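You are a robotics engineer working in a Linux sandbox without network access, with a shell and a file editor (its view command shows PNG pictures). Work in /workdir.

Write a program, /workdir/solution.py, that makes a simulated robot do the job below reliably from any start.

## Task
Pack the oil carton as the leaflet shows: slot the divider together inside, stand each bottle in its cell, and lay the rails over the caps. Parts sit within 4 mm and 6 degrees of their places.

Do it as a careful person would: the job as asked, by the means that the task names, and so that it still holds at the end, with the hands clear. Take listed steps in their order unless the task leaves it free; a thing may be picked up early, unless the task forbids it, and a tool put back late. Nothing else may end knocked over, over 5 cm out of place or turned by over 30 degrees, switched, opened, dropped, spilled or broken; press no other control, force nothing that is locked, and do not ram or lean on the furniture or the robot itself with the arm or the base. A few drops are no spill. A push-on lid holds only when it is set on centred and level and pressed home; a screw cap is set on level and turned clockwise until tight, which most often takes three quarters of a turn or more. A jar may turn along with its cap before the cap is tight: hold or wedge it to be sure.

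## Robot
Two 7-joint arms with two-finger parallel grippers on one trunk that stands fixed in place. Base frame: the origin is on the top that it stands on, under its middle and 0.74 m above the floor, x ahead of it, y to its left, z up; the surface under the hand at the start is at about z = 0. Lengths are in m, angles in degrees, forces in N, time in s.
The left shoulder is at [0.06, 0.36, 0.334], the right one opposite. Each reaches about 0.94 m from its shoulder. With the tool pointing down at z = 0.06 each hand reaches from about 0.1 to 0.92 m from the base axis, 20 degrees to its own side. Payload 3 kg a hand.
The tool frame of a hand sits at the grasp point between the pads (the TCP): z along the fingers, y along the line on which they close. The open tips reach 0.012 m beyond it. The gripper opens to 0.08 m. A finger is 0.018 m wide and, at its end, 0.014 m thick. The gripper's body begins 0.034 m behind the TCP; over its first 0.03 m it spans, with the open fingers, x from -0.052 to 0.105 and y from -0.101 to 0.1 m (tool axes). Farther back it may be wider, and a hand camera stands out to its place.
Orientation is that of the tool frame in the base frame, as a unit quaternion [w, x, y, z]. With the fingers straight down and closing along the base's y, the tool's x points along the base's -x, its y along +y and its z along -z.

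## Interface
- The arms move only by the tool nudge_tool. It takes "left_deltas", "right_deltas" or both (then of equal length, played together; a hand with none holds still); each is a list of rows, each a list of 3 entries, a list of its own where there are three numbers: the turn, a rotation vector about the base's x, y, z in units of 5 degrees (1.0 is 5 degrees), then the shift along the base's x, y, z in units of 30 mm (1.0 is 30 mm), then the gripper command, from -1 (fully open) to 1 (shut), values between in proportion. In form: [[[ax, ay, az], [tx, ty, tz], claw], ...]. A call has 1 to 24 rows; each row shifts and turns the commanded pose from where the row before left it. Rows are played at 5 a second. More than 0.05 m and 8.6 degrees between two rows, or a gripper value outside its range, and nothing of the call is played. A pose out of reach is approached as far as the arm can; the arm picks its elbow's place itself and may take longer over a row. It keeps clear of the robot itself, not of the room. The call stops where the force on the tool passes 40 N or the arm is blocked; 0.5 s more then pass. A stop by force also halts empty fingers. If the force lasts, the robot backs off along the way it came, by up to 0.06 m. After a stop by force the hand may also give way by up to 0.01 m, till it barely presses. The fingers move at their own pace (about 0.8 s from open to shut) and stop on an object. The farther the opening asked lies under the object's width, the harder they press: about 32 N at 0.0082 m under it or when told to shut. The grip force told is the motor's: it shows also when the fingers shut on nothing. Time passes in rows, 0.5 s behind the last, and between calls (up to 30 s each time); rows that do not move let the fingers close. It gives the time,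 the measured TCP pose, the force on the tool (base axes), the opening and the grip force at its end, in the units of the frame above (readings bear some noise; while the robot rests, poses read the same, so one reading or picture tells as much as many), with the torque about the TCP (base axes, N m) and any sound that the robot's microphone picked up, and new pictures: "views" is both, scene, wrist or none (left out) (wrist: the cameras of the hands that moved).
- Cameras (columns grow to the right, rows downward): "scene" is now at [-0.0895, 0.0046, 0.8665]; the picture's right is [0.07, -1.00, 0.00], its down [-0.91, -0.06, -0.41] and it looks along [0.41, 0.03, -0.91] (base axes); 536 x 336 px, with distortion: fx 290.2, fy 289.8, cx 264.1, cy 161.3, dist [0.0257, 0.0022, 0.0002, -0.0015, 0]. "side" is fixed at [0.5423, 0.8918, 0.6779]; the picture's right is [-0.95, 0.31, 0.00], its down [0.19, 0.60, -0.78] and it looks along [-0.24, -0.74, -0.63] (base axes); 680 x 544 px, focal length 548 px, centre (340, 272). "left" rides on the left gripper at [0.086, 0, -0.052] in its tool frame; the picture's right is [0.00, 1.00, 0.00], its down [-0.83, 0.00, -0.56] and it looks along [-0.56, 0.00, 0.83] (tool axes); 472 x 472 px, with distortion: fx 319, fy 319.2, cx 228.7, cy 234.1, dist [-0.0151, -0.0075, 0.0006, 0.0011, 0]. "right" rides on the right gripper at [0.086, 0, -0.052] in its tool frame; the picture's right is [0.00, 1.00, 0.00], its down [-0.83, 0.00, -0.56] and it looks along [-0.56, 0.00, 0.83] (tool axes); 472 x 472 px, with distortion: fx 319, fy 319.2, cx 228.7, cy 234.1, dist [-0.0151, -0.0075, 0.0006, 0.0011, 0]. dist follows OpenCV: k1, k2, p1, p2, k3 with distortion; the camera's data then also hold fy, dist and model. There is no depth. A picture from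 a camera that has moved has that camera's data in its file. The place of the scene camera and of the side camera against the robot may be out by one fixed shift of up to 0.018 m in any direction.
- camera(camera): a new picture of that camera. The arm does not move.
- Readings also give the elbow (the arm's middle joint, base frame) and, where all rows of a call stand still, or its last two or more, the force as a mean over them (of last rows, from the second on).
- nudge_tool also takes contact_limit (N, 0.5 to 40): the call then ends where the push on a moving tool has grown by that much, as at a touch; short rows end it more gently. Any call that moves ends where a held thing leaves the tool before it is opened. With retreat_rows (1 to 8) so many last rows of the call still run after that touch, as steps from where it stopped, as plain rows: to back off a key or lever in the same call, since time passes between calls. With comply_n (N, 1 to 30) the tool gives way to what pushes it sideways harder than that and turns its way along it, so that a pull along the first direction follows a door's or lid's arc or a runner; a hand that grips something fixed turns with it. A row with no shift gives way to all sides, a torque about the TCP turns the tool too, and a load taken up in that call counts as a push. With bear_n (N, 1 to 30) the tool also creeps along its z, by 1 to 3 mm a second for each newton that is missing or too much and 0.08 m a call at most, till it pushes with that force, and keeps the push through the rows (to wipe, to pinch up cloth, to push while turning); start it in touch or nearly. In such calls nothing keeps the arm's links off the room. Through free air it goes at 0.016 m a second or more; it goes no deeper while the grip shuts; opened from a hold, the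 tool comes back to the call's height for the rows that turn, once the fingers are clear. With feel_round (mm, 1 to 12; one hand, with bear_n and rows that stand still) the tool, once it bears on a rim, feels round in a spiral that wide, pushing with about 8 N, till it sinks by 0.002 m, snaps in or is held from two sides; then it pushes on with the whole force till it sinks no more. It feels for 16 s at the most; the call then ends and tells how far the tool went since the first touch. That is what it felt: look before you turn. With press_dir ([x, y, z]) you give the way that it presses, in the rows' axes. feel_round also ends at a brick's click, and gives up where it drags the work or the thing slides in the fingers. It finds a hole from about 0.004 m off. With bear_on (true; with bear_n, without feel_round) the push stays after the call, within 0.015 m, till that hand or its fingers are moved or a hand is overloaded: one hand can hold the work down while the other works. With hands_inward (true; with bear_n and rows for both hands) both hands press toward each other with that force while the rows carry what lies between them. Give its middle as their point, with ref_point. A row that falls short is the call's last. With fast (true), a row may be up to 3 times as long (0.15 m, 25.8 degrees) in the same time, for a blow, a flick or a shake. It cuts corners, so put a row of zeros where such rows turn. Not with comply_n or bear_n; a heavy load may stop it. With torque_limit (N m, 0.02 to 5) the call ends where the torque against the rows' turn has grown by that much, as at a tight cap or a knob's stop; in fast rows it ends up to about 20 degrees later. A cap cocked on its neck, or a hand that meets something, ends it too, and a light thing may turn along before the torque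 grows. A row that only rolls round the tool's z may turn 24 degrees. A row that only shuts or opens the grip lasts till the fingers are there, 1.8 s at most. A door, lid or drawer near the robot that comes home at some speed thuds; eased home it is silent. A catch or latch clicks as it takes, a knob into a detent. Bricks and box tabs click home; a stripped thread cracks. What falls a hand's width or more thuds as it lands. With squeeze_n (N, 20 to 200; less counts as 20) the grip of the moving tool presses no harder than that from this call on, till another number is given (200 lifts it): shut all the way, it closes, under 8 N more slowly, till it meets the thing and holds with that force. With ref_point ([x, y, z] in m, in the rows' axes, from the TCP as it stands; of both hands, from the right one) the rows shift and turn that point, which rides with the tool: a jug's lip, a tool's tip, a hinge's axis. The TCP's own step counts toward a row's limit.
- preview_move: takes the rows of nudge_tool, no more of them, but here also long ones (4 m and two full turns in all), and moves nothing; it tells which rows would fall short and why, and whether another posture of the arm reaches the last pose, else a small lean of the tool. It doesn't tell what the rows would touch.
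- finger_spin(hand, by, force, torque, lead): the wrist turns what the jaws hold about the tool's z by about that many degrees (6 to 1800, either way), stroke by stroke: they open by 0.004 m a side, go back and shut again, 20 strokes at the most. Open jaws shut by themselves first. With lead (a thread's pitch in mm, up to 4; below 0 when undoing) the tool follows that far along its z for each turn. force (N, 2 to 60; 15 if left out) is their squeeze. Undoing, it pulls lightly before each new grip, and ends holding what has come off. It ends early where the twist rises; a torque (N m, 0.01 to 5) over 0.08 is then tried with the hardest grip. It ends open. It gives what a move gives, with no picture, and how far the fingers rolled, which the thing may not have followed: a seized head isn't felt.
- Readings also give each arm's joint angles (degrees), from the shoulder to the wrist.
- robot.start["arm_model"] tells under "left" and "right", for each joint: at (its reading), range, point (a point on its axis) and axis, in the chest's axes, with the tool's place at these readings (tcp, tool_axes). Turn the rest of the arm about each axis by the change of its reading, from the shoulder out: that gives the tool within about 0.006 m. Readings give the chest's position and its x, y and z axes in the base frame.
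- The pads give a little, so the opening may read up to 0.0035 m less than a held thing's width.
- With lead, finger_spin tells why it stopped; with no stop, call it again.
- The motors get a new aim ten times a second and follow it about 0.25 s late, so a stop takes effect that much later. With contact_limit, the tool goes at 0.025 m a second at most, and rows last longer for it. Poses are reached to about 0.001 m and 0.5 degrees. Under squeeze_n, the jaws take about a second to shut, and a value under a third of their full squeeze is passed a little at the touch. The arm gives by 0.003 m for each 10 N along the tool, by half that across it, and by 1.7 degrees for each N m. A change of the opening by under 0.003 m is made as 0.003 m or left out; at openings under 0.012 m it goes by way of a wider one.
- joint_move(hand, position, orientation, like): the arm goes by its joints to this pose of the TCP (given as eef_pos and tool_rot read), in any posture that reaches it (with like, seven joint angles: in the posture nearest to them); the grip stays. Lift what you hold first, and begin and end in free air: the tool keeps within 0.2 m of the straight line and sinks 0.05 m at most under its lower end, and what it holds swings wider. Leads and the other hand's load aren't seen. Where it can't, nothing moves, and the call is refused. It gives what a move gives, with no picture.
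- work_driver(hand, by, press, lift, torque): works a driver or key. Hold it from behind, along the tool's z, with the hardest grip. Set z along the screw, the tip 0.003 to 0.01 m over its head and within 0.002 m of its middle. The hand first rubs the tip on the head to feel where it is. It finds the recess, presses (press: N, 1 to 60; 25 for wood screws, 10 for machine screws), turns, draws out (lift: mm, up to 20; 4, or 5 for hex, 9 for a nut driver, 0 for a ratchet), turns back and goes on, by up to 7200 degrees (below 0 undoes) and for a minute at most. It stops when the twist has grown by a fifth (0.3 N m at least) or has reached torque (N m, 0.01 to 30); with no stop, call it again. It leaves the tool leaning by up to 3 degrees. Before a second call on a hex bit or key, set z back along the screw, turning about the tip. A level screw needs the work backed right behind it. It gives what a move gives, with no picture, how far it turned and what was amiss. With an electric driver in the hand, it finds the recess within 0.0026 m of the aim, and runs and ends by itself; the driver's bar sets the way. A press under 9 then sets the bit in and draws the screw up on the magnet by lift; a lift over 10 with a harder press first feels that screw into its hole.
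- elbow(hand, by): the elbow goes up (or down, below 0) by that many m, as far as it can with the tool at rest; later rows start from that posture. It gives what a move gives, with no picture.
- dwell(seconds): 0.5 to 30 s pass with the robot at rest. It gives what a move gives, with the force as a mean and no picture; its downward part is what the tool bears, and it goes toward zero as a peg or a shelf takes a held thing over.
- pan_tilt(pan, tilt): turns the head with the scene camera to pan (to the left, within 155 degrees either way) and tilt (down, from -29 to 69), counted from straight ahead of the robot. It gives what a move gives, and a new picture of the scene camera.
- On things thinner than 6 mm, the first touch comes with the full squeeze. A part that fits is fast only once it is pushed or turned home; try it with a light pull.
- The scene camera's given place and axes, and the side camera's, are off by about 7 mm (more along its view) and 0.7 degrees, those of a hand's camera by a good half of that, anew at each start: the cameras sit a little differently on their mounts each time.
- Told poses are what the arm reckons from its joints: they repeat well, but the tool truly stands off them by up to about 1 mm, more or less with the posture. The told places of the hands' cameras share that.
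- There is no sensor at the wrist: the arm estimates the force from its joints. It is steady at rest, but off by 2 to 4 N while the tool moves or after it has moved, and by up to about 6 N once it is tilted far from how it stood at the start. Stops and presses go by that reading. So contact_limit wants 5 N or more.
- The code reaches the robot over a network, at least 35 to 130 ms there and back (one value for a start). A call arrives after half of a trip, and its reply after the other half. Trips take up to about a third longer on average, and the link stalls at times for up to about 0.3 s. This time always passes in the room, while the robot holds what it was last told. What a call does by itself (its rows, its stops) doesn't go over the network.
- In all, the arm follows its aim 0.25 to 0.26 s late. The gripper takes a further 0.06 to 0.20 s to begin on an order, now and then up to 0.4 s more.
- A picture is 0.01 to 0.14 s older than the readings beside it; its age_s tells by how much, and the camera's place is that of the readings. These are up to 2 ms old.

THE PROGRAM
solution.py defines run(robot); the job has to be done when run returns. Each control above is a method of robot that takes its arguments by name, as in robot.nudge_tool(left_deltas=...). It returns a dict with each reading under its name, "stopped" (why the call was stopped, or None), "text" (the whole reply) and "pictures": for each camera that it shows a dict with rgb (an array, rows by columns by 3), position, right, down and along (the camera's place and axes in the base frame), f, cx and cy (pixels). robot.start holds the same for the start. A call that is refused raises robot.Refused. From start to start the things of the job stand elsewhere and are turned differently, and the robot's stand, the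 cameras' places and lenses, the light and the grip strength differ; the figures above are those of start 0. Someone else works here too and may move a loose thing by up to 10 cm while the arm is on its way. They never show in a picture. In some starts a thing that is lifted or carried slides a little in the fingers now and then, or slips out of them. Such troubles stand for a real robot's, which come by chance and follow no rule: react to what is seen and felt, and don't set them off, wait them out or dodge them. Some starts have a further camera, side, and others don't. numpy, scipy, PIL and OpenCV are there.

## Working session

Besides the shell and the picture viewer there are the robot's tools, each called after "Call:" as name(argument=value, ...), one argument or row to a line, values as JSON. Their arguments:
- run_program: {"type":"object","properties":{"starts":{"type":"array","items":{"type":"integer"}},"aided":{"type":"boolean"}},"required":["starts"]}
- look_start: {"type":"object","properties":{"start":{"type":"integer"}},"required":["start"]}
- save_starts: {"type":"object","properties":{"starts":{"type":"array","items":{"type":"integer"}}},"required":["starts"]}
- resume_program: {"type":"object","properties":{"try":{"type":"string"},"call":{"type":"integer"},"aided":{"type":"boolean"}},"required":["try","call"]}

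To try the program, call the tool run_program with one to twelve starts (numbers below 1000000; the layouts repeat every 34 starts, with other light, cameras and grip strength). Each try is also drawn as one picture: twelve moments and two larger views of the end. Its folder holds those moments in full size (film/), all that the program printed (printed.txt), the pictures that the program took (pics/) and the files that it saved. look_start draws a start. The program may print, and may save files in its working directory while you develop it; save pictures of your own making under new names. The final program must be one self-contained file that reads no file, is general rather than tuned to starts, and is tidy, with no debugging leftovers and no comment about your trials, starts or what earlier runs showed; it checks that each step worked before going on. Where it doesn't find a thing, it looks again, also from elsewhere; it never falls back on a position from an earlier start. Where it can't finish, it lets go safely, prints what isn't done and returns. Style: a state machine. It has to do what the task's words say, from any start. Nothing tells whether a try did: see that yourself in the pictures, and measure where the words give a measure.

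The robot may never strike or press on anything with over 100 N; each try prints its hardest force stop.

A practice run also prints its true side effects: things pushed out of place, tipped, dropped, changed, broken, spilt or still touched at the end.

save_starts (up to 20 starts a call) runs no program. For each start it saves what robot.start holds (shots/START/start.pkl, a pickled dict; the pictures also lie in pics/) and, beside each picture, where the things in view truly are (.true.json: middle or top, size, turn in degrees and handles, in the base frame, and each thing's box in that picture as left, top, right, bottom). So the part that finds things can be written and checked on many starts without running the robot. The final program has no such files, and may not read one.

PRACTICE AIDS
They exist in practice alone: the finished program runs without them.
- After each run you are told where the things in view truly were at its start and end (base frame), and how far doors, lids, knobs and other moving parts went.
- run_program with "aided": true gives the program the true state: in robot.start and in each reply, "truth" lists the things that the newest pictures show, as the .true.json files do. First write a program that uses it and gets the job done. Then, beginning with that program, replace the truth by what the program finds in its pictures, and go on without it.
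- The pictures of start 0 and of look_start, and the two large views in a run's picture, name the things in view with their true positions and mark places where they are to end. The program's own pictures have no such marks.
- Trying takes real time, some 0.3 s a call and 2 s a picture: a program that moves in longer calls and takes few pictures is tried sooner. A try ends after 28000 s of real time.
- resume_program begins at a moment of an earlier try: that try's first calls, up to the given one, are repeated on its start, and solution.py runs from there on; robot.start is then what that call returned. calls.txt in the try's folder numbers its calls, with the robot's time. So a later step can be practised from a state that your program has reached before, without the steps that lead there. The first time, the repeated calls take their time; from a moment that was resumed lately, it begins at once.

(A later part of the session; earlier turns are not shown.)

```bash
cd /workdir && cat src/d_arm.py src/e_plan.py
```

```text
# ---------------------------------------------------------------- the arms

class Chain:
    """Kinematics of one arm, for many postures at once."""

    EASY = np.array([0, 0, 0, 120, 0, 70, -45.0])
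    STIFFNESS = np.array([0.3, 0.3, 1.0, 0.0, 0.5, 0.2, 0.02]) / 60 ** 2

    def __init__(self, start, hand):
        model = start["arm_model"][hand]
        chest = pose(start["chest position"], np.array(start["chest axes"]).T)
        self.at = np.array(model["at"])
        self.low, self.high = np.array(model["range"]).T
        self.points = apply(chest, model["point"])
        self.axes = unit(np.array(model["axis"])) @ chest[:3, :3].T
        self.tool = chest @ pose(model["tcp"], Rotation.from_matrix(np.array(model["tool_axes"]).T).as_matrix())
        self.shoulder = self.points[0]
        self.cross = np.cross(np.eye(3), self.axes[:, None])

    def forward(self, joints):
        """Tool poses, and a point on and the direction of every joint's axis."""
        angles = np.radians(np.atleast_2d(joints) - self.at)[..., None, None]
        turns = np.eye(3) + np.sin(angles) * self.cross + (1 - np.cos(angles)) * (self.cross @ self.cross)
        link = np.tile(np.eye(4), (len(turns), 1, 1))
        points, axes = np.zeros((2, len(turns), 7, 3))
        for i in range(7):
            points[:, i] = link[:, :3, :3] @ self.points[i] + link[:, :3, 3]
            axes[:, i] = link[:, :3, :3] @ self.axes[i]
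            link[:, :3, :3] = link[:, :3, :3] @ turns[:, i]
            link[:, :3, 3] = points[:, i] - link[:, :3, :3] @ self.points[i]
        return link @ self.tool, points, axes

    def overrun(self, joints, margin):
        return np.maximum(0, joints - self.high + margin) - np.maximum(0, self.low + margin - joints)

    def strain(self, joints):
        """Cost of a posture: far from the easy one, or near the joints' limits."""
        return (self.STIFFNESS * (joints - self.EASY) ** 2 + (self.overrun(joints, 15) / 10) ** 2).sum(-1)

    def solve(self, goals, seed=None, swing=0.0):
        """Postures for the goal poses, and whether they reach them. swing leans the elbow sideways."""
        wanted = self.EASY + (0, 0, swing, 0, 0, 0, 0)
        if seed is None:
            seed = np.tile(wanted, (len(goals), 1))
            wrist = goals[:, :3, 3] - 0.21 * goals[:, :3, 2] - self.shoulder
            bearing = -np.degrees(np.arctan2(wrist[:, 1], wrist[:, 0]))
            yaw = np.degrees(np.arctan2(-goals[:, 0, 1], goals[:, 1, 1]))
            seed[:, 0], seed[:, 6] = bearing - swing, wrap(yaw + bearing - wanted[6]) + wanted[6]
        joints, miss = np.array(seed, float), np.zeros(len(goals))
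        busy = np.arange(len(goals))
        for _ in range(40):
            q = joints[busy]
            tools, points, axes = self.forward(q)
            twist = Rotation.from_matrix(goals[busy, :3, :3] @ tools[:, :3, :3].swapaxes(1, 2)).as_rotvec()
            error = np.c_[goals[busy, :3, 3] - tools[:, :3, 3], 0.3 * twist]
            slopes = np.radians(np.concatenate([np.cross(axes, tools[:, None, :3, 3] - points), 0.3 * axes], 2))
            over = self.overrun(q, 12)
            weights = self.STIFFNESS + 0.02 * (over != 0) + 3e-4
            pull = 1e6 * slopes @ error[..., None] - (self.STIFFNESS * (q - wanted) + 0.02 * over)[..., None]
            step = np.linalg.solve(1e6 * slopes @ slopes.swapaxes(1, 2) + weights[..., None] * np.eye(7), pull)[..., 0]
            size = np.abs(step).max(1)
            joints[busy] += step * np.minimum(1, 15 / np.maximum(size, 1e-9))[:, None]
            miss[busy] = np.linalg.norm(error, axis=1)
            busy = busy[size > 0.1]
            if not len(busy):
                break
        return joints, (miss < 0.002) & ~self.overrun(joints, 2).any(1)

    def balls(self, joints):
        """Tool poses, and balls (centres, radii) that cover the shoulder and the links."""
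        tools, points, axes = self.forward(joints)
        shoulder, elbow, wrist = points[:, 1], points[:, 3], points[:, 4]
        forearm = wrist + axes[:, 4] * ((elbow - wrist) * axes[:, 4]).sum(1, keepdims=True)
        balls = [(shoulder + k * axes[:, 1], 0.068) for k in (-0.06, 0.06)]
        balls += [(shoulder + k * (points[:, 2] - shoulder), 0.065) for k in (0.3, 0.55, 0.8)]
        balls += [(elbow + k * axes[:, 3], 0.068) for k in (-0.045, 0.045)]
        balls += [(forearm + k * (wrist - forearm), 0.063) for k in (0.2, 0.4, 0.6, 0.8)]
        balls += [(wrist + k * axes[:, 5], 0.06) for k in (-0.06, 0.0, 0.06)]
        balls += [(tools[:, :3, 3] - k * tools[:, :3, 2], 0.05) for k in (0.15, 0.2, 0.25)]
        return tools, np.stack([centre for centre, _ in balls], 1), np.array([radius for _, radius in balls])


class Arm:
    """One arm with its gripper and camera."""

    def __init__(self, robot, name):
        self.robot, self.name = robot, name
        self.side = 1 if name == "left" else -1
        self.chain = Chain(robot.start, name)
        self.eye = Eye()
        self.camera_offsets = []
        self.barred = []
        self.parked = self.chain.solve(tool_pose((0.27, self.side * 0.64, 0.42), self.side * 20)[None])[0][0]
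        self.claw = -1.0
        self.read(robot.start)

    def read(self, reply):
        w, x, y, z = reply[f"{self.name}_tool_rot"]
        self.tool = pose(reply[f"{self.name}_eef_pos"], Rotation.from_quat([x, y, z, w]).as_matrix())
        self.joints = np.array(reply[f"{self.name}_joint angles"])
        self.opening = reply[f"{self.name}_opening"]
        self.stopped = reply.get("stopped")

    def is_at(self, goal, within=0.004):
        return (np.linalg.norm(goal[:3, 3] - self.tool[:3, 3]) < within
                and np.linalg.norm(turn_vector(goal[:3, :3] @ self.tool[:3, :3].T)) < 2)

    def play(self, rows, **options):
        for first in range(0, len(rows), 24):
            self.read(self.robot.nudge_tool(**{f"{self.name}_deltas": rows[first:first + 24]}, **options))
            if self.stopped:
                break

    def rows(self, goals, step):
        rows = []
        for start, goal in zip((self.tool,) + goals, goals):
            shift, twist = goal[:3, 3] - start[:3, 3], turn_vector(goal[:3, :3] @ start[:3, :3].T)
            count = int(max(np.linalg.norm(shift) / step, np.linalg.norm(twist) / 6)) + 1
            rows += [[(twist / count / 5).tolist(), (shift / count / 0.03).tolist(), self.claw]] * count
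        return rows

    def can_slide(self, goal):
        """Tells whether the arm can go straight to the goal; if not, its present posture is barred."""
        reply = self.robot.preview_move(**{f"{self.name}_deltas": self.rows((goal,), 0.02)})
        if reply.get(f"{self.name} hand would fall short"):
            self.barred.append(self.joints)
            return False
        return True

    def slide(self, *goals, step=0.025, opening=None, **options):
        """Moves along straight lines through the goal poses; tells whether the last was reached."""
        if opening is not None:
            self.claw = 1 - 2 * opening / FULL_OPENING
        self.play(self.rows(goals, step), **options)
        return not self.stopped and self.is_at(goals[-1])

    def rise_to(self, z, opening=None):
        return self.slide(shifted(self.tool, max(0.0, z - self.tool[2, 3]) * UP), opening=opening)

    def grip(self, opening, **options):
        self.claw = 1 - 2 * opening / FULL_OPENING
        self.play([[[0.0] * 3, [0.0] * 3, self.claw]] * 2, **options)

    def swing(self, joints):
        """Goes by the joints to a posture; tells whether its pose was reached."""
        goal = self.chain.forward(joints)[0][0]
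        x, y, z, w = Rotation.from_matrix(goal[:3, :3]).as_quat().tolist()
        try:
            self.read(self.robot.joint_move(hand=self.name, position=goal[:3, 3].tolist(),
                                            orientation=[w, x, y, z], like=joints.tolist()))
        except self.robot.Refused:
            self.barred.append(joints)
            return False
        return self.is_at(goal, 0.008)

    def look(self):
        return logged(self, self._look())  #D
    def _look(self):  #D
        """A new picture. The camera's told pose is a second reading of the tool's; the two are averaged."""
        picture = self.robot.camera(camera=self.name)["pictures"][self.name]
        axes = Rotation.from_matrix(np.c_[picture["right"], picture["down"], picture["along"]]).as_matrix()
        told = pose(picture["position"], axes) @ inverse(camera_mount(np.zeros(6)))
        self.camera_offsets.append(told[:3, 3] - self.tool[:3, 3])
        shift = self.camera_offsets[-1] - np.mean(self.camera_offsets, axis=0)
        twist = turn_vector(told[:3, :3] @ self.tool[:3, :3].T)
        self.tool = pose(self.tool[:3, 3] + shift / 2, turn(twist / 2) @ self.tool[:3, :3])
        return View(picture, self.eye, self.tool, self.opening)


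# ---------------------------------------------------------------- keeping clear

@dataclass
class Block:
    """A box about the origin of a frame, or a cylinder round its z if rounded."""
    frame: np.ndarray
    size: tuple
    rounded: bool = False
    margin: float = 0.003

    def distance(self, points):
        x, y, z = np.abs(apply(inverse(self.frame), points)).T
        half = np.array(self.size) / 2
        gaps = np.stack([np.hypot(x, y) - half[0], z - half[2]] if self.rounded else [x - half[0], y - half[1], z - half[2]])
        return np.linalg.norm(np.maximum(gaps, 0), axis=0) + np.minimum(gaps.max(0), 0) - self.margin

    def bounds(self):
        reach = np.abs(self.frame[:3, :3]) @ self.size / 2
        return self.frame[:3, 3] - reach, self.frame[:3, 3] + reach


def standing(frame, size, at=(0, 0, 0), **options):
    """A block that stands on the point at of a frame."""
    return Block(frame @ pose(np.add(at, (0, 0, size[2] / 2))), size, **options)


def hand_points(opening):
    """Points on the gripper's body, camera and fingers, in the tool frame."""
    across = np.linspace(-0.1, 0.1, 15)
    return np.vstack([lattice((-0.021, 0, 0.021), across, (-0.034,)),
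                      lattice((-0.026, 0.026), across[::2], (-0.07, -0.105)),
                      lattice((-0.04, -0.053), (-0.018, 0, 0.018), (-0.044, -0.082)),
                      lattice((0.06, 0.08, 0.1), (-0.019, 0, 0.019), (-0.044,)),
                      lattice((0.113,), (-0.019, 0, 0.019), (-0.06, -0.08)),
                      *(hull for side in (-1, 1) for hull in finger_hulls(opening, side))])


FIXED_BLOCKS = [
    Block(pose((0.3, 0, -0.05)), (1.4, 2.4, 0.1), margin=-0.004),
    Block(pose((0.82, 0, 0.5)), (0.2, 2.4, 1.2), margin=0.0),
    Block(pose((-0.42, 0, 0.5)), (0.2, 2.4, 1.2)),
    standing(pose(), (0.1, 0.1, 0.05), rounded=True, margin=0.008),
    standing(pose((-0.018, 0, 0)), (0.165, 0.058, 0.083), margin=0.008),
    standing(pose((0, 0, 0.08), turn([0, -6.5, 0])), (0.036, 0.036, 0.85), rounded=True, margin=0.02),
] + [block for y in (-0.36, 0.36) for block in (
    standing(pose((0.06, y, 0)), (0.135, 0.135, 0.3), rounded=True, margin=0.012),
    standing(pose((0.02, y, 0)), (0.23, 0.19, 0.025), margin=0.005),
    standing(pose((0.02, y, 0)), (0.22, 0.15, 0.1), margin=0.005))]

ROOMY = 0.03


class Space:
    """Tells how much room one arm has among the blocks and beside the other arm."""

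    def __init__(self, arm, other_chain, other_joints, blocks):
        self.arm, self.blocks = arm, FIXED_BLOCKS + blocks
        tools, centres, radii = other_chain.balls(other_joints)
        hand = apply(tools[0], [(0, -0.06, -0.06), (0, 0.06, -0.06), (0.07, 0, -0.06), (0, 0, -0.02)])
        self.other = np.vstack([centres[0], hand]), np.r_[radii, [0.06] * len(hand)] + 0.035

    def room(self, joints, carried):
        """Smallest gap in each posture, up to ROOMY, with the given points fixed to the tool."""
        tools, centres, radii = self.arm.chain.balls(joints)
        hand = carried @ tools[:, :3, :3].swapaxes(1, 2) + tools[:, None, :3, 3]
        points = np.concatenate([hand, centres[:, 5:]], 1)
        sizes = np.r_[np.zeros(len(carried)), radii[5:]]
        low, high = points - sizes[:, None] - 0.05, points + sizes[:, None] + 0.05
        lowest, highest = low.min(1), high.max(1)
        gaps = np.full(points.shape[:2], ROOMY)
        for block in self.blocks:
            first, last = block.bounds()
            rows = np.flatnonzero(((lowest < last) & (highest > first)).all(1))
            i, j = np.nonzero(((low[rows] < last) & (high[rows] > first)).all(2))
            gaps[rows[i], j] = np.minimum(gaps[rows[i], j], block.distance(points[rows[i], j]) - sizes[j])
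        gaps = gaps.min(1)
        for centre, radius in zip(*self.other):
            rows = np.flatnonzero(((lowest < centre + radius) & (highest > centre - radius)).all(1))
            gaps[rows] = np.minimum(gaps[rows], (np.linalg.norm(points[rows] - centre, axis=2) - sizes).min(1) - radius)
        outer = np.r_[:len(carried), len(carried) + 6:len(sizes)]
        for k in (0, 1):
            own = np.linalg.norm(points[:, outer] - centres[:, k, None], axis=2) - sizes[outer] - radii[k]
            gaps = np.minimum(gaps, own.min(1))
        return gaps

    def cost(self, joints, carried):
        """Cost of postures; infinite where they would touch something or are like one that the robot refused."""
        room = self.room(joints, carried)
        for posture in self.arm.barred:
            room[(np.abs(joints - posture) < (8, 8, 8, 8, 12, 12, 25)).all(1)] = 0
        return np.where(room > 0, self.arm.chain.strain(joints) + 3 * np.exp(-np.maximum(room, 0) / 0.005), np.inf)

    def rate(self, stops, carried, swings=(0.0,)):
        """Costs of going through rows of poses, and the postures at the last of them."""
        best, postures = np.full(len(stops[0]), np.inf), np.zeros((len(stops[0]), 7))
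        for swing in swings:
            total, joints = np.zeros(len(best)), None
            for goals, points in zip(stops, carried):
                alive = np.flatnonzero(np.isfinite(total))
                if not len(alive):
                    break
                solved, reached = self.arm.chain.solve(goals[alive], None if joints is None else joints[alive], swing)
                joints = np.zeros_like(postures)
                joints[alive] = solved
                total[alive[~reached]] = np.inf
                if reached.any():
                    total[alive[reached]] += self.cost(solved[reached], points)
            better = total < best
            best[better], postures[better] = total[better], joints[better]
        return best, postures

    def raised(self, joints, z):
        """A posture like the given one, at an easy distance from the shoulder and at least at height z."""
        tool = self.arm.chain.forward(joints)[0][0]
        out = (tool[:3, 3] - self.arm.chain.shoulder) * (1, 1, 0)
        place = self.arm.chain.shoulder * (1, 1, 0) + unit(out) * np.clip(np.linalg.norm(out), 0.36, 0.55)
        place = (np.clip(place[0], 0.2, 0.48), place[1], max(z, tool[2, 3]))
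        solved, reached = self.arm.chain.solve(pose(place, tool[:3, :3])[None], joints[None])
        return solved[0] if reached[0] else joints

    def leg_room(self, start, goal, carried):
        """Room along the straight way in joint space, less where joint_move would not take that way."""
        joints = np.linspace(start, goal, int(np.abs(goal - start).max() / 2.5) + 3)
        places = self.arm.chain.forward(joints)[0][:, :3, 3]
        way = unit(places[-1] - places[0])
        stray = np.linalg.norm(np.cross(places - places[0], way), axis=1).max()
        sink = places[[0, -1], 2].min() - places[:, 2].min()
        room = self.room(joints, carried)
        steps = np.arange(len(joints))
        allowed = np.minimum(0.008, np.minimum(room[0] + 0.001 * (steps - 2), room[-1] + 0.001 * (steps[::-1] - 2)))
        return min((room - allowed).min(), 0.18 - stray, 0.04 - sink)

    def route(self, goal, carried):
        """Postures to go through to the goal, or None where no way is clear."""
        start = self.arm.joints
        ways = [[goal]]
        for z in (0.28, 0.38):
            first, last = self.raised(start, z), self.raised(goal, z)
            middle = self.raised((first + last) / 2, z)
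            ways += [[self.raised((start + goal) / 2, z), goal], [first, goal], [last, goal],
                     [first, last, goal], [first, middle, last, goal]]
        for way in ways:
            if all(self.leg_room(a, b, carried) >= 0 for a, b in zip([start] + way, way)):
                return way
        return None
```

```bash
cd /workdir && cat src/f_scene.py
```

```text
# ---------------------------------------------------------------- what is known of the table

@dataclass(eq=False)
class Slot:
    """A place in the carton, given in the carton's frame. trim is a correction to where the part is aimed."""
    kind: str
    frame: np.ndarray
    filled: bool = False
    tries: int = 0
    trim: np.ndarray = field(default_factory=lambda: np.zeros(3))


@dataclass(eq=False)
class Part:
    """A part that is not packed yet. Its frame lies under its middle, x along its length.

    slot is given for a part that sits badly in that slot.
    """
    kind: str
    frame: np.ndarray
    rack_index: int = None
    slot: Slot = None
    failures: int = 0
    set_aside: bool = False


def leaflet_slots():
    """The places of all parts, in the leaflet's order."""
    def slot(kind, x, y, z=CARTON_FLOOR, yaw=0):
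        return Slot(kind, spot_pose((x * CELL_PITCH, y * CELL_PITCH, yaw), z))
    rail_z = CARTON_FLOOR + BOTTLE_HEIGHT + RAIL_WALL - RAIL[2]
    return ([slot("long", 0, y) for y in (-0.5, 0.5)]
            + [slot("short", x, 0, yaw=90) for x in (0, -1, 1)]
            + [slot("blue", x, y) for x in (-1.5, 1.5) for y in (-1, 1)]
            + [slot("green", x, y) for x in (-0.5, 0.5) for y in (-1, 1)]
            + [slot("orange", x, 0) for x in (-1.5, -0.5, 0.5, 1.5)]
            + [slot("rail", 0, y, rail_z) for y in (0, -1, 1)])


def part_size(kind):
    if kind in COLOURS:
        return np.array([2 * BOTTLE_RADIUS, 2 * BOTTLE_RADIUS, BOTTLE_HEIGHT])
    return RAIL if kind == "rail" else np.array([STRIP_LENGTH[kind], STRIP_THICKNESS, STRIP_HEIGHT])


def part_blocks(kind, frame):
    if kind in COLOURS:
        return [standing(frame, (2 * radius, 2 * radius, height), rounded=True, margin=0.002)
                for radius, height in ((BOTTLE_RADIUS, BOTTLE_SHOULDER + 0.007), (CAP_RADIUS, BOTTLE_HEIGHT))]
    return [standing(frame, part_size(kind), margin=0.002)]


def part_points(kind):
    if kind in COLOURS:
        return bottle_hull()[::2]
    length, width, height = part_size(kind)
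    return lattice(np.linspace(-length / 2, length / 2, 9), (-width / 2, width / 2), (0, height))


class Scene:
    def __init__(self):
        self.carton = self.rack = self.leaflet = None
        self.racked = list(range(len(RACK_ORDER)))
        self.loose = []
        self.slots = leaflet_slots()

    def frame_of(self, slot):
        return spot_pose(self.carton) @ slot.frame

    def carton_hull(self):
        return apply(spot_pose(self.carton), box_corners(CARTON))

    def in_carton(self, frame):
        return (np.abs((inverse(spot_pose(self.carton)) @ frame)[:2, 3]) < CARTON[:2] / 2).all()

    def row_under(self, rail):
        return [slot for slot in self.slots if slot.kind in COLOURS and slot.frame[1, 3] == rail.frame[1, 3]]

    def blocks(self, without=None):
        if self.leaflet is None:
            blocks = [standing(pose((0.35, 0, 0)), (0.7, 1.8, 0.1)), standing(pose((0.66, 0, 0)), (0.2, 1.8, 0.27))]
        else:
            blocks = [standing(leaflet_frame(self.leaflet), (*LEAFLET, 0.06), (LEAFLET[0] / 2, 0, -0.06), margin=0.012)]
        if self.carton is not None:
            frame, (length, width, height) = spot_pose(self.carton), CARTON
            for side in (-1, 1):
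                blocks += [standing(frame, (0.012, width, height), (side * (length / 2 - 0.006), 0, 0)),
                           standing(frame, (length, 0.012, height), (0, side * (width / 2 - 0.006), 0))]
        if self.rack is not None:
            blocks.append(standing(spot_pose(self.rack), RACK))
        for part in self.loose:
            if part is not without:
                blocks += part_blocks(part.kind, part.frame)
        for slot in self.slots:
            if slot.filled:
                blocks += part_blocks(slot.kind, self.frame_of(slot))
        return blocks

    def free_frames(self, part):
        """Frames on the table at which the part would lie well clear of everything, the roomiest first."""
        blocks = FIXED_BLOCKS[1:] + self.blocks(part) + [standing(spot_pose(self.carton), CARTON)]
        yaws = (0,) if part.kind in COLOURS else range(0, 180, 30)
        frames = np.array([spot_pose(spot) for spot in lattice(np.arange(0.2, 0.56, 0.025), np.arange(-0.6, 0.61, 0.025), yaws)])
        points = part_points(part.kind)[::2] @ frames[:, :3, :3].swapaxes(1, 2) + frames[:, None, :3, 3]
        gaps = np.min([block.distance(points.reshape(-1, 3)).reshape(len(frames), -1).min(1) for block in blocks], axis=0)
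        return [frames[i] for i in np.argsort(-gaps) if gaps[i] > 0.025]


# ---------------------------------------------------------------- choosing grips

@dataclass
class Handling:
    """How one kind of part is handled."""
    holds: list         # (pose of the tool in the part's frame, cost)
    turns: tuple        # yaws under which the part looks the same
    drops: tuple        # heights over its seat at which it may be let go
    hover: float        # height of its foot while it is carried
    opening: float      # opening to take it
    release: float      # opening to let it go
    width: tuple        # range of the opening while it is held
    squeeze: float = 200


def handling(kind):
    if kind in COLOURS:
        tilts = ((10, 0), (0, 0.1), (20, 0.6), (30, 2), (-12, 2), (45, 5), (60, 7), (-25, 5), (-40, 7))
        holds = [(tool_pose((0, 0, 0.087), 0, tilt), cost) for tilt, cost in tilts]
        return Handling(holds, tuple(range(0, 360, 15)), (0.0008,), 0.118, 0.042, 0.031, (0.017, 0.025))
    if kind == "rail":
        tilts = ((10, 0), (0, 0.3), (20, 0.8), (30, 2), (-12, 3))
        holds = [(tool_pose((-along, 0, RAIL[2] - 0.0008), 0, tilt), cost + 40 * abs(along - 0.015))
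                 for tilt, cost in tilts for along in (0.015, 0.035, 0.055, 0.075, -0.02, -0.05, -0.075)]
        return Handling(holds, (0, 180), (0.0008,), 0.16, 0.042, 0.039, (0.026, 0.034), 20)
    tilts = ((15, 0), (8, 0.6), (0, 1.2), (24, 1.5), (33, 3))
    holds = [(tool_pose((0, 0, STRIP_HEIGHT - depth), 0, tilt), cost + extra)
             for tilt, cost in tilts for depth, extra in ((0.003, 0), (0.0, 0.4))]
    return Handling(holds, (0, 180), (0.001, 0.005, 0.01), 0.118, 0.022, 0.014, (0.0008, 0.005))


@dataclass
class Option:
    """A way to stand over a part or a place: the part's frame, the hold, and the posture at hover height."""
    cost: float
    frame: np.ndarray
    hold: int
    joints: np.ndarray
    drop: float


@dataclass
class Move:
    """One part's way to a slot of the carton or, without a slot, to a free frame on the table."""
    cost: float
    arm: Arm
    part: Part
    pick: Option
    goal: np.ndarray
    slot: Slot = None
    place: Option = None
    attempts: int = 0


SWINGS = ((0.0,), (-45.0, 45.0), (-80.0, 80.0))
EASY_COST = 8.0
DETOUR_COST = 4.0


def options(space, kind, frame, holds, opening, drops=(0.0,), swings=(0.0,)):
    """All ways in which the arm can take or leave a part at the frame, the cheapest first."""
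    how = handling(kind)
    combos = list(itertools.product(range(len(holds)), how.turns, drops))
    frames = np.array([frame @ spot_pose((0, 0, yaw)) for _, yaw, _ in combos])
    low = np.array([shifted(f, drop * UP) @ holds[i] for f, (i, _, drop) in zip(frames, combos)])
    high = np.array([shifted(f, (how.hover - f[2, 3]) * UP) @ holds[i] for f, (i, _, _) in zip(frames, combos)])
    costs, joints = space.rate((low, high), (hand_points(opening), hand_points(FULL_OPENING)), swings)
    found = [Option(cost + 80 * drop, f, i, q, drop) for cost, f, (i, _, drop), q in zip(costs, frames, combos, joints)
             if np.isfinite(cost)]
    return sorted(found, key=lambda option: option.cost)


def travel(start, goal):
    return np.abs(np.subtract(goal, start)).max(-1) / 100


def cheapest(moves):
    return min((move for move in moves if move is not None), key=lambda move: move.cost, default=None)


class Planner:
    """Chooses the part, the arm, the grip and the posture for each move."""

    def __init__(self, arms, scene):
        self.arms, self.scene = arms, scene

    def other(self, arm):
        return self.arms[arm is self.arms[0]]

    def space(self, arm, without=None):
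        """The arm's room while the other arm is parked."""
        return Space(arm, self.other(arm).chain, self.other(arm).parked, self.scene.blocks(without))

    def moves(self, arm, part, goals, swings):
        how = handling(part.kind)
        holds, space = [hold for hold, _ in how.holds], self.space(arm, part)
        picks = options(space, part.kind, part.frame, holds, how.opening, swings=swings)[:60]
        used = sorted({pick.hold for pick in picks})
        for goal in goals if picks else ():
            places = options(space, part.kind, goal, [holds[i] for i in used], how.release, how.drops, swings)
            for pick in picks:
                rest = [place.cost + travel(pick.joints, place.joints) for place in places if used[place.hold] == pick.hold]
                if rest:
                    cost = pick.cost + how.holds[pick.hold][1] + min(rest) + 0.7 * travel(arm.joints, pick.joints)
                    yield Move(cost + 2 * part.failures, arm, part, pick, goal)

    def best_move(self, parts, goals):
        """The cheapest move of one of the parts to one of the goals, or None."""
        best = None
        for swings in SWINGS:
            best = cheapest([best] + [move for arm in self.arms for part in parts for move in self.moves(arm, part, goals, swings)])
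            if best is not None and best.cost < EASY_COST:
                break
        return best

    def spare_frames(self, part, away_from=()):
        """A few free frames from which the part could easily be taken to a slot of its kind."""
        slot = next(slot for slot in self.scene.slots if slot.kind == part.kind and not slot.filled)
        tried, good = [], []
        for frame in self.scene.free_frames(part):
            out = [np.linalg.norm(frame[:2, 3] - arm.chain.shoulder[:2]) for arm in self.arms]
            crowded = any(np.linalg.norm(frame[:2, 3] - other[:2, 3]) < 0.22 for other in away_from)
            if 0.33 < min(out) < 0.55 and not crowded and all(np.abs(frame - other).max() > 0.09 for other in tried):
                tried.append(frame)
                move = cheapest(move for arm in self.arms for move in
                                self.moves(arm, Part(part.kind, frame), [self.scene.frame_of(slot)], SWINGS[0]))
                if move is not None:
                    good.append((move.cost, frame))
                if len(tried) == 16:
                    break
        return [frame for _, frame in sorted(good, key=lambda item: item[0])[:6]]

    def plan(self, slot, parts):
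        """The next move towards filling the slot: straight there, by way of the table, or out of a neighbour's way."""
        direct = self.best_move(parts, [self.scene.frame_of(slot)])
        if direct is not None:
            direct.slot = slot
        movable = [part for part in parts if part.kind not in STRIP_LENGTH and (direct is None or not part.set_aside)]
        if not movable or direct is not None and direct.cost < EASY_COST + DETOUR_COST:
            return direct or self.clear_around(parts)
        detour = self.best_move(movable, self.spare_frames(movable[0]))
        if detour is not None:
            detour.cost += DETOUR_COST
        return cheapest([direct, detour]) or self.clear_around(parts)

    def clear_around(self, parts):
        """A move that takes the nearest loose neighbour of the parts out of their way, or None."""
        def distance(other):
            return min(np.linalg.norm(other.frame[:2, 3] - part.frame[:2, 3]) for part in parts)

        frames = [part.frame for part in parts] + [spot_pose(self.scene.carton)]
        for other in sorted(self.scene.loose, key=distance):
            if 0 < distance(other) < 0.25 and other.kind not in STRIP_LENGTH and other.slot is None and not other.set_aside:
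                move = self.best_move([other], self.spare_frames(other, frames))
                if move is not None:
                    return move
        return None
```

```bash
cd /workdir && cat g_old.py; cat devhook.py build.py
```

```text
# ---------------------------------------------------------------- the job

class State(Enum):
    WAKE = auto()
    SURVEY = auto()
    CALIBRATE = auto()
    LOCATE = auto()
    CHOOSE = auto()
    APPROACH = auto()
    GRASP = auto()
    CARRY = auto()
    INSERT = auto()
    RELEASE = auto()
    VERIFY = auto()
    FINISH = auto()
    STOP = auto()


SWINGS = ((0.0,), (-45.0, 45.0))
SURVEY_POINTS = ((0.33, 0.55), (0.42, 0.27), (0.25, 0.02))


class Job:
    def __init__(self, robot):
        self.arms = [Arm(robot, name) for name in HANDS]
        self.scene = Scene()
        self.arm = self.part = self.slot = self.pick = self.place = None
        self.in_hand = self.reference = None
        self.calibrated = False
        self.surveys = 0

    def run(self):
        state = State.WAKE
        while state is not State.STOP:
            say('--', state.name)  #D
            state = getattr(self, state.name.lower())()

    # -------- moving about

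    def space(self, arm, without=None, other_parked=False):
        other = self.arms[arm is self.arms[0]]
        return Space(arm, other.chain, self.parked(other) if other_parked else other.joints, self.scene.blocks(without))

    @staticmethod
    def parked(arm):
        return arm.chain.solve(tool_pose((0.27, arm.side * 0.64, 0.42), arm.side * 20)[None])[0][0]

    def carried(self, arm):
        points = hand_points(arm.opening)
        if arm is self.arm and self.in_hand is not None:
            points = np.vstack([points, apply(self.in_hand, part_points(self.part.kind))])
        return points

    def go(self, arm, joints):
        """Moves an arm to a posture by a clear way; tells whether it got there."""
        if np.abs(joints - arm.joints).max() < 1:
            return True
        held = self.part if self.in_hand is not None else None
        way = self.space(arm, held).route(joints, self.carried(arm))
        if way is None or len(way) > 1: say('route', None if way is None else len(way), arm.joints, joints)  #D
        return way is not None and all(arm.swing(posture) for posture in way)

    def take_over(self, arm):
        """Parks the other arm."""
        other = self.arms[arm is self.arms[0]]
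        if np.abs(other.joints - self.parked(other)).max() > 15:
            self.go(other, self.parked(other))

    def look_at(self, arm, target, distance, yaws=range(-180, 180, 15), tilts=(34, 25, 15, 5)):
        """A picture of the target from the handiest of the given directions, or None."""
        self.take_over(arm)
        mount = camera_mount(arm.eye.error)
        ways = list(itertools.product(yaws, tilts))
        goals = np.array([tool_pose(target, yaw, tilt) @ pose(-mount[:3, 3] - distance * mount[:3, 2]) for yaw, tilt in ways])
        costs, joints = self.space(arm).rate((goals,), (self.carried(arm),))
        costs += travel(arm.joints, joints) + [0.08 * (34 - tilt) for _, tilt in ways]
        for i in np.argsort(costs)[:4]:
            if np.isfinite(costs[i]) and self.go(arm, joints[i]):
                return arm.look()
        return None

    # -------- states that find things

    def wake(self):
        for arm in self.arms:
            x, y, z = arm.tool[:3, 3]
            arm.slide(pose((min(x, max(x - 0.06, 0.5)), y, max(z, 0.4)), arm.tool[:3, :3]), step=0.04, opening=FULL_OPENING)
        return State.SURVEY

    def survey(self):
        self.surveys += 1
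        if self.surveys > 6:
            return State.FINISH
        views = []
        for arm in self.arms[::-1]:
            points = SURVEY_POINTS if arm.side < 0 else SURVEY_POINTS[::-1]
            seen = [self.look_at(arm, (x, arm.side * y, 0), 0.55, range(-30, 31, 15) if self.surveys > 1 else (0,))
                    for x, y in points]
            seen = [view for view in seen if view is not None]
            if seen and not self.calibrated:
                middle = min(seen, key=lambda view: abs(view.camera[1, 3]))
                arm.eye.white = np.median(middle.raw[100:320].reshape(-1, 3), axis=0)
                calibrate_on_pads(arm.eye, seen)
                arm.overview = seen
            views += seen
        scene = self.scene
        scene.leaflet, _ = find_leaflet(views)
        carton = find_carton(views, Plan(*TABLE, 0.005))
        if carton is None or carton.support < 0.45:
            return State.SURVEY
        if scene.carton is not None:
            carton.x[2] = scene.carton[2] + wrap(carton.x[2] - scene.carton[2], 180)
        scene.carton = carton.x
        self.overview = views
        return State.LOCATE if self.calibrated else State.CALIBRATE

    def locate(self):
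        scene, views = self.scene, self.overview
        known = [apply(spot_pose(scene.carton), box_corners(CARTON))]
        scene.loose = [Part(colour, pose((*place, 0))) for colour, place in find_bottles(views, Plan(*TABLE, 0.002))
                       if not scene.in_carton(place)]
        scene.loose += [Part("rail", spot_pose(spot)) for spot in find_rails(views, Plan(*TABLE, 0.003), known)]
        known += [apply(part.frame, part_points(part.kind)) for part in scene.loose]
        if scene.rack is None:
            scene.rack = find_rack(views, Plan(*TABLE, 0.005), known)
            if scene.rack is None:
                return State.SURVEY
            self.racked = list(range(5))
            view = self.look_at(self.arms[0], (*self.scene.rack[:2], 0.05), 0.27)
            scene.rack, score = fit_rack(view, scene.rack, self.racked)
            say('rack', scene.rack * MM, score)  #D
        if self.racked:
            scene.loose += [Part(RACK_ORDER[i], rack_frame(scene.rack, i), i) for i in self.racked]
        say('survey', scene.carton * MM, scene.rack * MM, scene.leaflet, ''.join(sorted(p.kind[0] for p in scene.loose)))  #D
        keep('scene', scene)  #D
        return State.CHOOSE

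    def calibrate(self):
        for arm in self.arms[::-1]:
            target = (*self.scene.carton[:2], 0.03)
            views = [self.look_at(arm, target, 0.3, -arm.side * np.arange(first, first + 61, 20)) for first in (110, -20)]
            views = [view for view in views if view is not None]
            views += [view for view in arm.overview if view.sees(apply(spot_pose(self.scene.carton), box_corners(CARTON))).all()]
            fit = calibrate_on_carton(arm.eye, views, self.scene.carton) if views else None
            if fit is None or fit.support < 0.5:
                return State.SURVEY
            self.scene.carton = fit.x[6:9]
            say('calib', arm.name, len(views), fit.x[:3] * 1000, fit.x[3:6], fit.x[6:9] * MM, round(fit.support, 2))  #D
        self.calibrated = True
        return State.LOCATE

    # -------- states that pack one part

    def choose(self):
        self.slot = next((slot for slot in self.scene.slots if not slot.filled), None)
        if self.slot is None or self.slot.tries > 4:
            return State.FINISH
        kind = self.slot.kind
        parts = [part for part in self.scene.loose if part.kind == kind]
        if not parts:
            return State.SURVEY
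        how = handling(kind)
        holds = [hold for hold, _ in how.holds]
        for swings in SWINGS:
            plans = []
            for arm in self.arms:
                places = options(self.space(arm, None, True), kind, self.scene.frame_of(self.slot), holds, how.release, how.drops, swings)
                for part in parts if places else ():
                    for pick in options(self.space(arm, part, True), kind, part.frame, holds, how.opening, swings=swings)[:40]:
                        rest = min((p.cost + travel(pick.joints, p.joints) for p in places if p.hold == pick.hold), default=np.inf)
                        cost = pick.cost + how.holds[pick.hold][1] + rest + 0.5 * travel(arm.joints, pick.joints)
                        plans.append((cost + 0.5 * (arm is not self.arm) + part.failures, arm, part, pick))
            plans = sorted((plan for plan in plans if np.isfinite(plan[0])), key=lambda plan: plan[0])
            if plans:
                _, self.arm, self.part, self.pick = plans[0]
                say('plan', kind, self.arm.name, round(plans[0][0], 1), 'hold', self.pick.hold, self.part.frame[:2, 3] * 1000, self.pick.joints.round())  #D
                return State.APPROACH
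        say('NO PLAN', kind)  #D
        return State.FINISH

    def relocate(self, view):
        """Measures the chosen part again; tells whether it is still about where it was."""
        part, frame = self.part, self.pick.frame
        if part.kind in COLOURS:
            fit = fit_bottle([view], part.kind, frame[:2, 3], frame[2, 3], (12, 6, 3, 2))
            found, score = pose((*fit.x, frame[2, 3]), frame[:3, :3]), fit.support
        elif part.kind == "rail":
            fit = fit_rail([view], pose_spot(frame), frame[2, 3] + RAIL[2], (12, 6, 3, 2))
            found, score = spot_pose(fit.x, frame[2, 3]), fit.support
        else:
            side = np.sign(frame[:3, 0] @ part.frame[:3, 0])
            found, score = fit_strip(view, part.kind, part.frame, (0.003 if self.close else 0.011, 0.005, 0, 0, 1.5))
            part.frame = found
            found = found @ spot_pose((0, 0, 90 - 90 * side))
        say('relocate', (inverse(frame) @ found)[:2, 3] * 1000, round(score, 2))  #D
        if score < 0.5:
            return False
        self.pick.frame = found
        if part.kind not in STRIP_LENGTH:
            part.frame = found
        return True

    def approach(self):
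        arm, how = self.arm, handling(self.part.kind)
        self.take_over(arm)
        self.slot.tries += 1
        if not self.go(arm, self.pick.joints):
            self.part.failures += 1
            return State.CHOOSE
        self.close = False
        if not self.relocate(arm.look()):
            return State.SURVEY
        hold = how.holds[self.pick.hold][0]
        arm.slide(shifted(self.pick.frame @ hold, 0.035 * UP), opening=max(how.opening, 0.04))
        self.close = True
        if not self.relocate(arm.look()):
            self.rise(arm, 0.08)
            return State.SURVEY
        return State.GRASP

    def rise(self, arm, by, opening=None):
        return arm.slide(shifted(arm.tool, by * UP), opening=opening)

    def grasp(self):
        arm, part, how = self.arm, self.part, handling(self.part.kind)
        goal = self.pick.frame @ how.holds[self.pick.hold][0]
        arm.slide(shifted(goal, 0.025 * UP), opening=how.opening)
        if arm.slide(goal, step=0.008, contact_limit=10):
            say('at grasp', (inverse(goal) @ arm.tool)[:3, 3] * 1000)  #D
            arm.grip(0.0, squeeze_n=how.squeeze)
        say('grip', arm.opening, arm.stopped)  #D
        if not how.width[0] < arm.opening < how.width[1]:
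            arm.grip(how.opening)
            self.rise(arm, 0.1)
            arm.grip(FULL_OPENING)
            part.failures += 1
            return State.SURVEY
        view = arm.look()
        in_hand = inverse(view.tool) @ self.pick.frame
        centred = inverse(how.holds[self.pick.hold][0])
        in_hand = pose((in_hand[0, 3], 0, in_hand[2, 3]), centred[:3, :3])
        self.in_hand, self.reference = in_hand, (view, in_hand)
        if part.rack_index is not None:
            self.racked.remove(part.rack_index)
        self.scene.loose.remove(part)
        self.rise(arm, how.hover - self.pick.frame[2, 3])
        return State.CARRY

    def holds_part(self):
        low, high = handling(self.part.kind).width
        return low < self.arm.opening < high

    def measure_in_hand(self, view):
        if self.part.kind in STRIP_LENGTH:
            found, match = track_strip(*self.reference, view, self.part.kind, self.in_hand)
            change = inverse(self.in_hand) @ found
            say('track', round(match, 2), (apply(change, STRIP_HEIGHT * UP) - STRIP_HEIGHT * UP) * 1000, turn_vector(change[:3, :3])[1].round(2))  #D
            self.in_hand = found

    def measure_carton(self, view):
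        view.hide(apply(view.tool @ self.in_hand, part_points(self.part.kind))) if self.in_hand is not None else None
        fit = fit_carton([view], self.scene.carton)
        say('carton', (fit.x - self.scene.carton) * MM, fit.sigma * MM, round(fit.support, 2), round(fit.seen, 2))  #D
        self.scene.carton = fit.x

    def carry(self):
        arm, kind, how = self.arm, self.part.kind, handling(self.part.kind)
        if not self.holds_part():
            say('LOST')  #D
            return State.FINISH
        for swings in SWINGS:
            places = options(self.space(arm), kind, self.scene.frame_of(self.slot), [inverse(self.in_hand)], how.release, how.drops, swings)
            middle = (*self.scene.carton[:2], 0)
            places.sort(key=lambda p: p.cost + travel(arm.joints, p.joints) - 6 * (middle - p.frame[:3, 3]) @ p.frame[:3, 0])
            for place in places[:3]:
                if self.go(arm, place.joints):
                    self.place = place
                    self.slot_turn = inverse(self.scene.frame_of(self.slot)) @ place.frame
                    return State.INSERT
        return State.FINISH

    def insert(self):
        arm, kind = self.arm, self.part.kind
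        if not self.holds_part():
            say('LOST')  #D
            return State.FINISH
        view = arm.look()
        self.measure_in_hand(view)
        self.measure_carton(view)
        seat = self.scene.frame_of(self.slot) @ self.slot_turn
        hold = inverse(self.in_hand)
        if kind in STRIP_LENGTH:
            half = STRIP_LENGTH[kind] / 2
            rim = CARTON[2] - CARTON_FLOOR

            def leaning(outward, height, rise):
                corner = pose((-half - outward, 0, rim + height), turn([0, -np.degrees(rise / half / 2), 0]))
                return seat @ corner @ pose((half, 0, 0)) @ hold

            arm.slide(leaning(-0.0017, 0.006, 0.007))
            say('at lean', (inverse(leaning(-0.0017, 0.006, 0.007)) @ arm.tool)[:3, 3] * 1000)  #D
            steps = [leaning(-0.0017, -0.003, 0.007)] * 2 + [leaning(0.001, -0.003, 0.007)] * 2
            steps += [leaning(0.001, -0.003, 0.0)] * 2 + [leaning(0.0003, -0.005, 0.0), leaning(0.0002, -0.014, 0.0)]
            arm.slide(*steps, step=0.004, contact_limit=10)
            say('at entry', (inverse(steps[-1]) @ arm.tool)[:3, 3] * 1000, arm.stopped)  #D
            self.measure_in_hand(arm.look())
        else:
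            arm.slide(shifted(seat, (0.02 if kind == "rail" else 0.1) * UP) @ hold)
            say('at lean', (inverse(shifted(seat, (0.02 if kind == "rail" else 0.1) * UP) @ hold) @ arm.tool)[:3, 3] * 1000)  #D
            if kind != "rail":
                arm.slide(shifted(seat, 0.068 * UP) @ hold)
        goal = shifted(seat, self.place.drop * UP) @ hold
        arm.slide(goal, step=0.01, contact_limit=10)
        say('at seat', (inverse(goal) @ arm.tool)[:3, 3] * 1000, arm.stopped)  #D
        self.measure_in_hand(arm.look())
        return State.RELEASE

    def release(self):
        arm, how = self.arm, handling(self.part.kind)
        arm.grip(how.release)
        self.in_hand = None
        self.rise(arm, 0.035)
        self.rise(arm, how.hover - self.place.frame[2, 3] - 0.035, FULL_OPENING)
        return State.VERIFY

    def verify(self):
        view, kind = self.arm.look(), self.part.kind
        self.measure_carton(view)
        seat = self.scene.frame_of(self.slot)
        if kind in COLOURS:
            fit = fit_bottle([view], kind, seat[:2, 3], seat[2, 3], (8, 4, 2))
            say('verify', apply(inverse(seat), (*fit.x, 0))[:2] * 1000, round(fit.support, 2))  #D
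        elif kind == "rail":
            fit = fit_rail([view], pose_spot(seat), seat[2, 3] + RAIL[2])
            say('verify', pose_spot(inverse(seat) @ spot_pose(fit.x)) * MM, round(fit.support, 2))  #D
        else:
            for side in (0, 180):  #D
                found, score = fit_strip(view, kind, seat @ spot_pose((0, 0, side)), (0.002, 0.002, 0.004, 2, 0))  #D
                say('verify', (inverse(seat) @ found)[:3, 3] * 1000, turn_vector((inverse(seat @ spot_pose((0, 0, side))) @ found)[:3, :3])[1].round(2), round(score, 2))  #D
        self.slot.filled = True
        return State.CHOOSE

    def finish(self):
        for arm in self.arms:
            self.go(arm, self.parked(arm))
        missing = [slot.kind for slot in self.scene.slots if not slot.filled]
        print("Not packed: " + ", ".join(missing) if missing else "The carton is packed.")
        return State.STOP


def run(robot):
    return dev_run(robot)  #D
    Job(robot).run()

import pickle, time, traceback, copy
np.set_printoptions(precision=2, suppress=True, linewidth=220)
MM = np.array([1000, 1000, 1])
DEV = {'views': [], 'keep': {}, 'job': None, 'calls': 0, 'out': None, 'last': None, 'state': ''}
def say(*a):
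    if a[0] == '--':
        DEV['state'] = a[1]
        if a[1] in ('GRASP', 'RELEASE', 'VERIFY', 'APPROACH', 'CARRY'): return
    print('#%d v%d' % (DEV['calls'], len(DEV['views']) - 1), *[round(float(x), 4) if isinstance(x, (float, np.floating)) else x for x in a], file=DEV['out'], flush=True)
def keep(name, x):
    if isinstance(x, Scene): x = dict(carton=x.carton, rack=x.rack, leaflet=x.leaflet, loose=[(p.kind, p.frame.copy()) for p in x.loose])
    DEV['keep'].setdefault(name, []).append(copy.deepcopy(x))
def logged(arm, view):
    j = DEV['job']
    DEV['views'].append(dict(hand=arm.name, call=DEV['calls'], tool=view.tool, opening=view.opening, state=DEV['state'], kind=j.part.kind if j.part else None,
        in_hand=None if j.in_hand is None else j.in_hand.copy(), carton=None if j.scene.carton is None else j.scene.carton.copy(), slot=None if j.slot is None else j.scene.slots.index(j.slot),
        truth=DEV['last'].get('truth'), pic={k: v for k, v in DEV['last']['pictures'][arm.name].items() if k != 'rgb'}))
    return view
class Spy:
    def __init__(s, robot): s.r = robot; s.start = robot.start; s.Refused = robot.Refused; s.log = []
    def __getattr__(s, name):
        def call(**k):
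            DEV['calls'] += 1
            try: reply = getattr(s.r, name)(**k)
            except s.r.Refused as e:
                say('REFUSED', name, str(e)[:150]); raise
            DEV['last'] = reply
            s.log.append((DEV['calls'], name, k, {a: b for a, b in reply.items() if a not in ('pictures', 'text')}))
            odd = {a: b for a, b in reply.items() if b is not None and not (a in ('text', 'pictures', 'time', 'truth', 'taken') or 'joints allow' in a or a.startswith(('left_', 'right_', 'chest', 'head')))}
            if odd: say('NOTE', name, str(odd)[:230])
            return reply
        return call
def dev_run(robot):
    DEV['out'] = open('out.txt', 'w'); spy = Spy(robot); t = time.process_time()
    DEV['job'] = job = Job(spy)
    try: job.run()
    except BaseException: say('CRASH', traceback.format_exc()); print('CRASH')
    say('END cpu', round(time.process_time() - t), 'time', [l[3].get('time') for l in spy.log if l[3].get('time')][-1:])
    pickle.dump(dict(views=DEV['views'], keep=DEV['keep'], log=spy.log, eyes={a.name: (a.eye.error, a.eye.white) for a in job.arms}), open('dev.pkl', 'wb'))
import glob,sys,re
s=''.join(open(f).read() for f in sorted(glob.glob('/workdir/src/*.py')))
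if sys.argv[1]=='final':
    s=''.join(l for l in s.splitlines(True) if not l.rstrip().endswith('#D'))
    s=re.sub(r'\n{4,}','\n\n\n',s)
else:
    s+=open('/workdir/devhook.py').read()+''.join('\n'+a+'\n' for a in sys.argv[2:])
compile(s,'solution.py','exec'); open('/workdir/solution.py','w').write(s)
```

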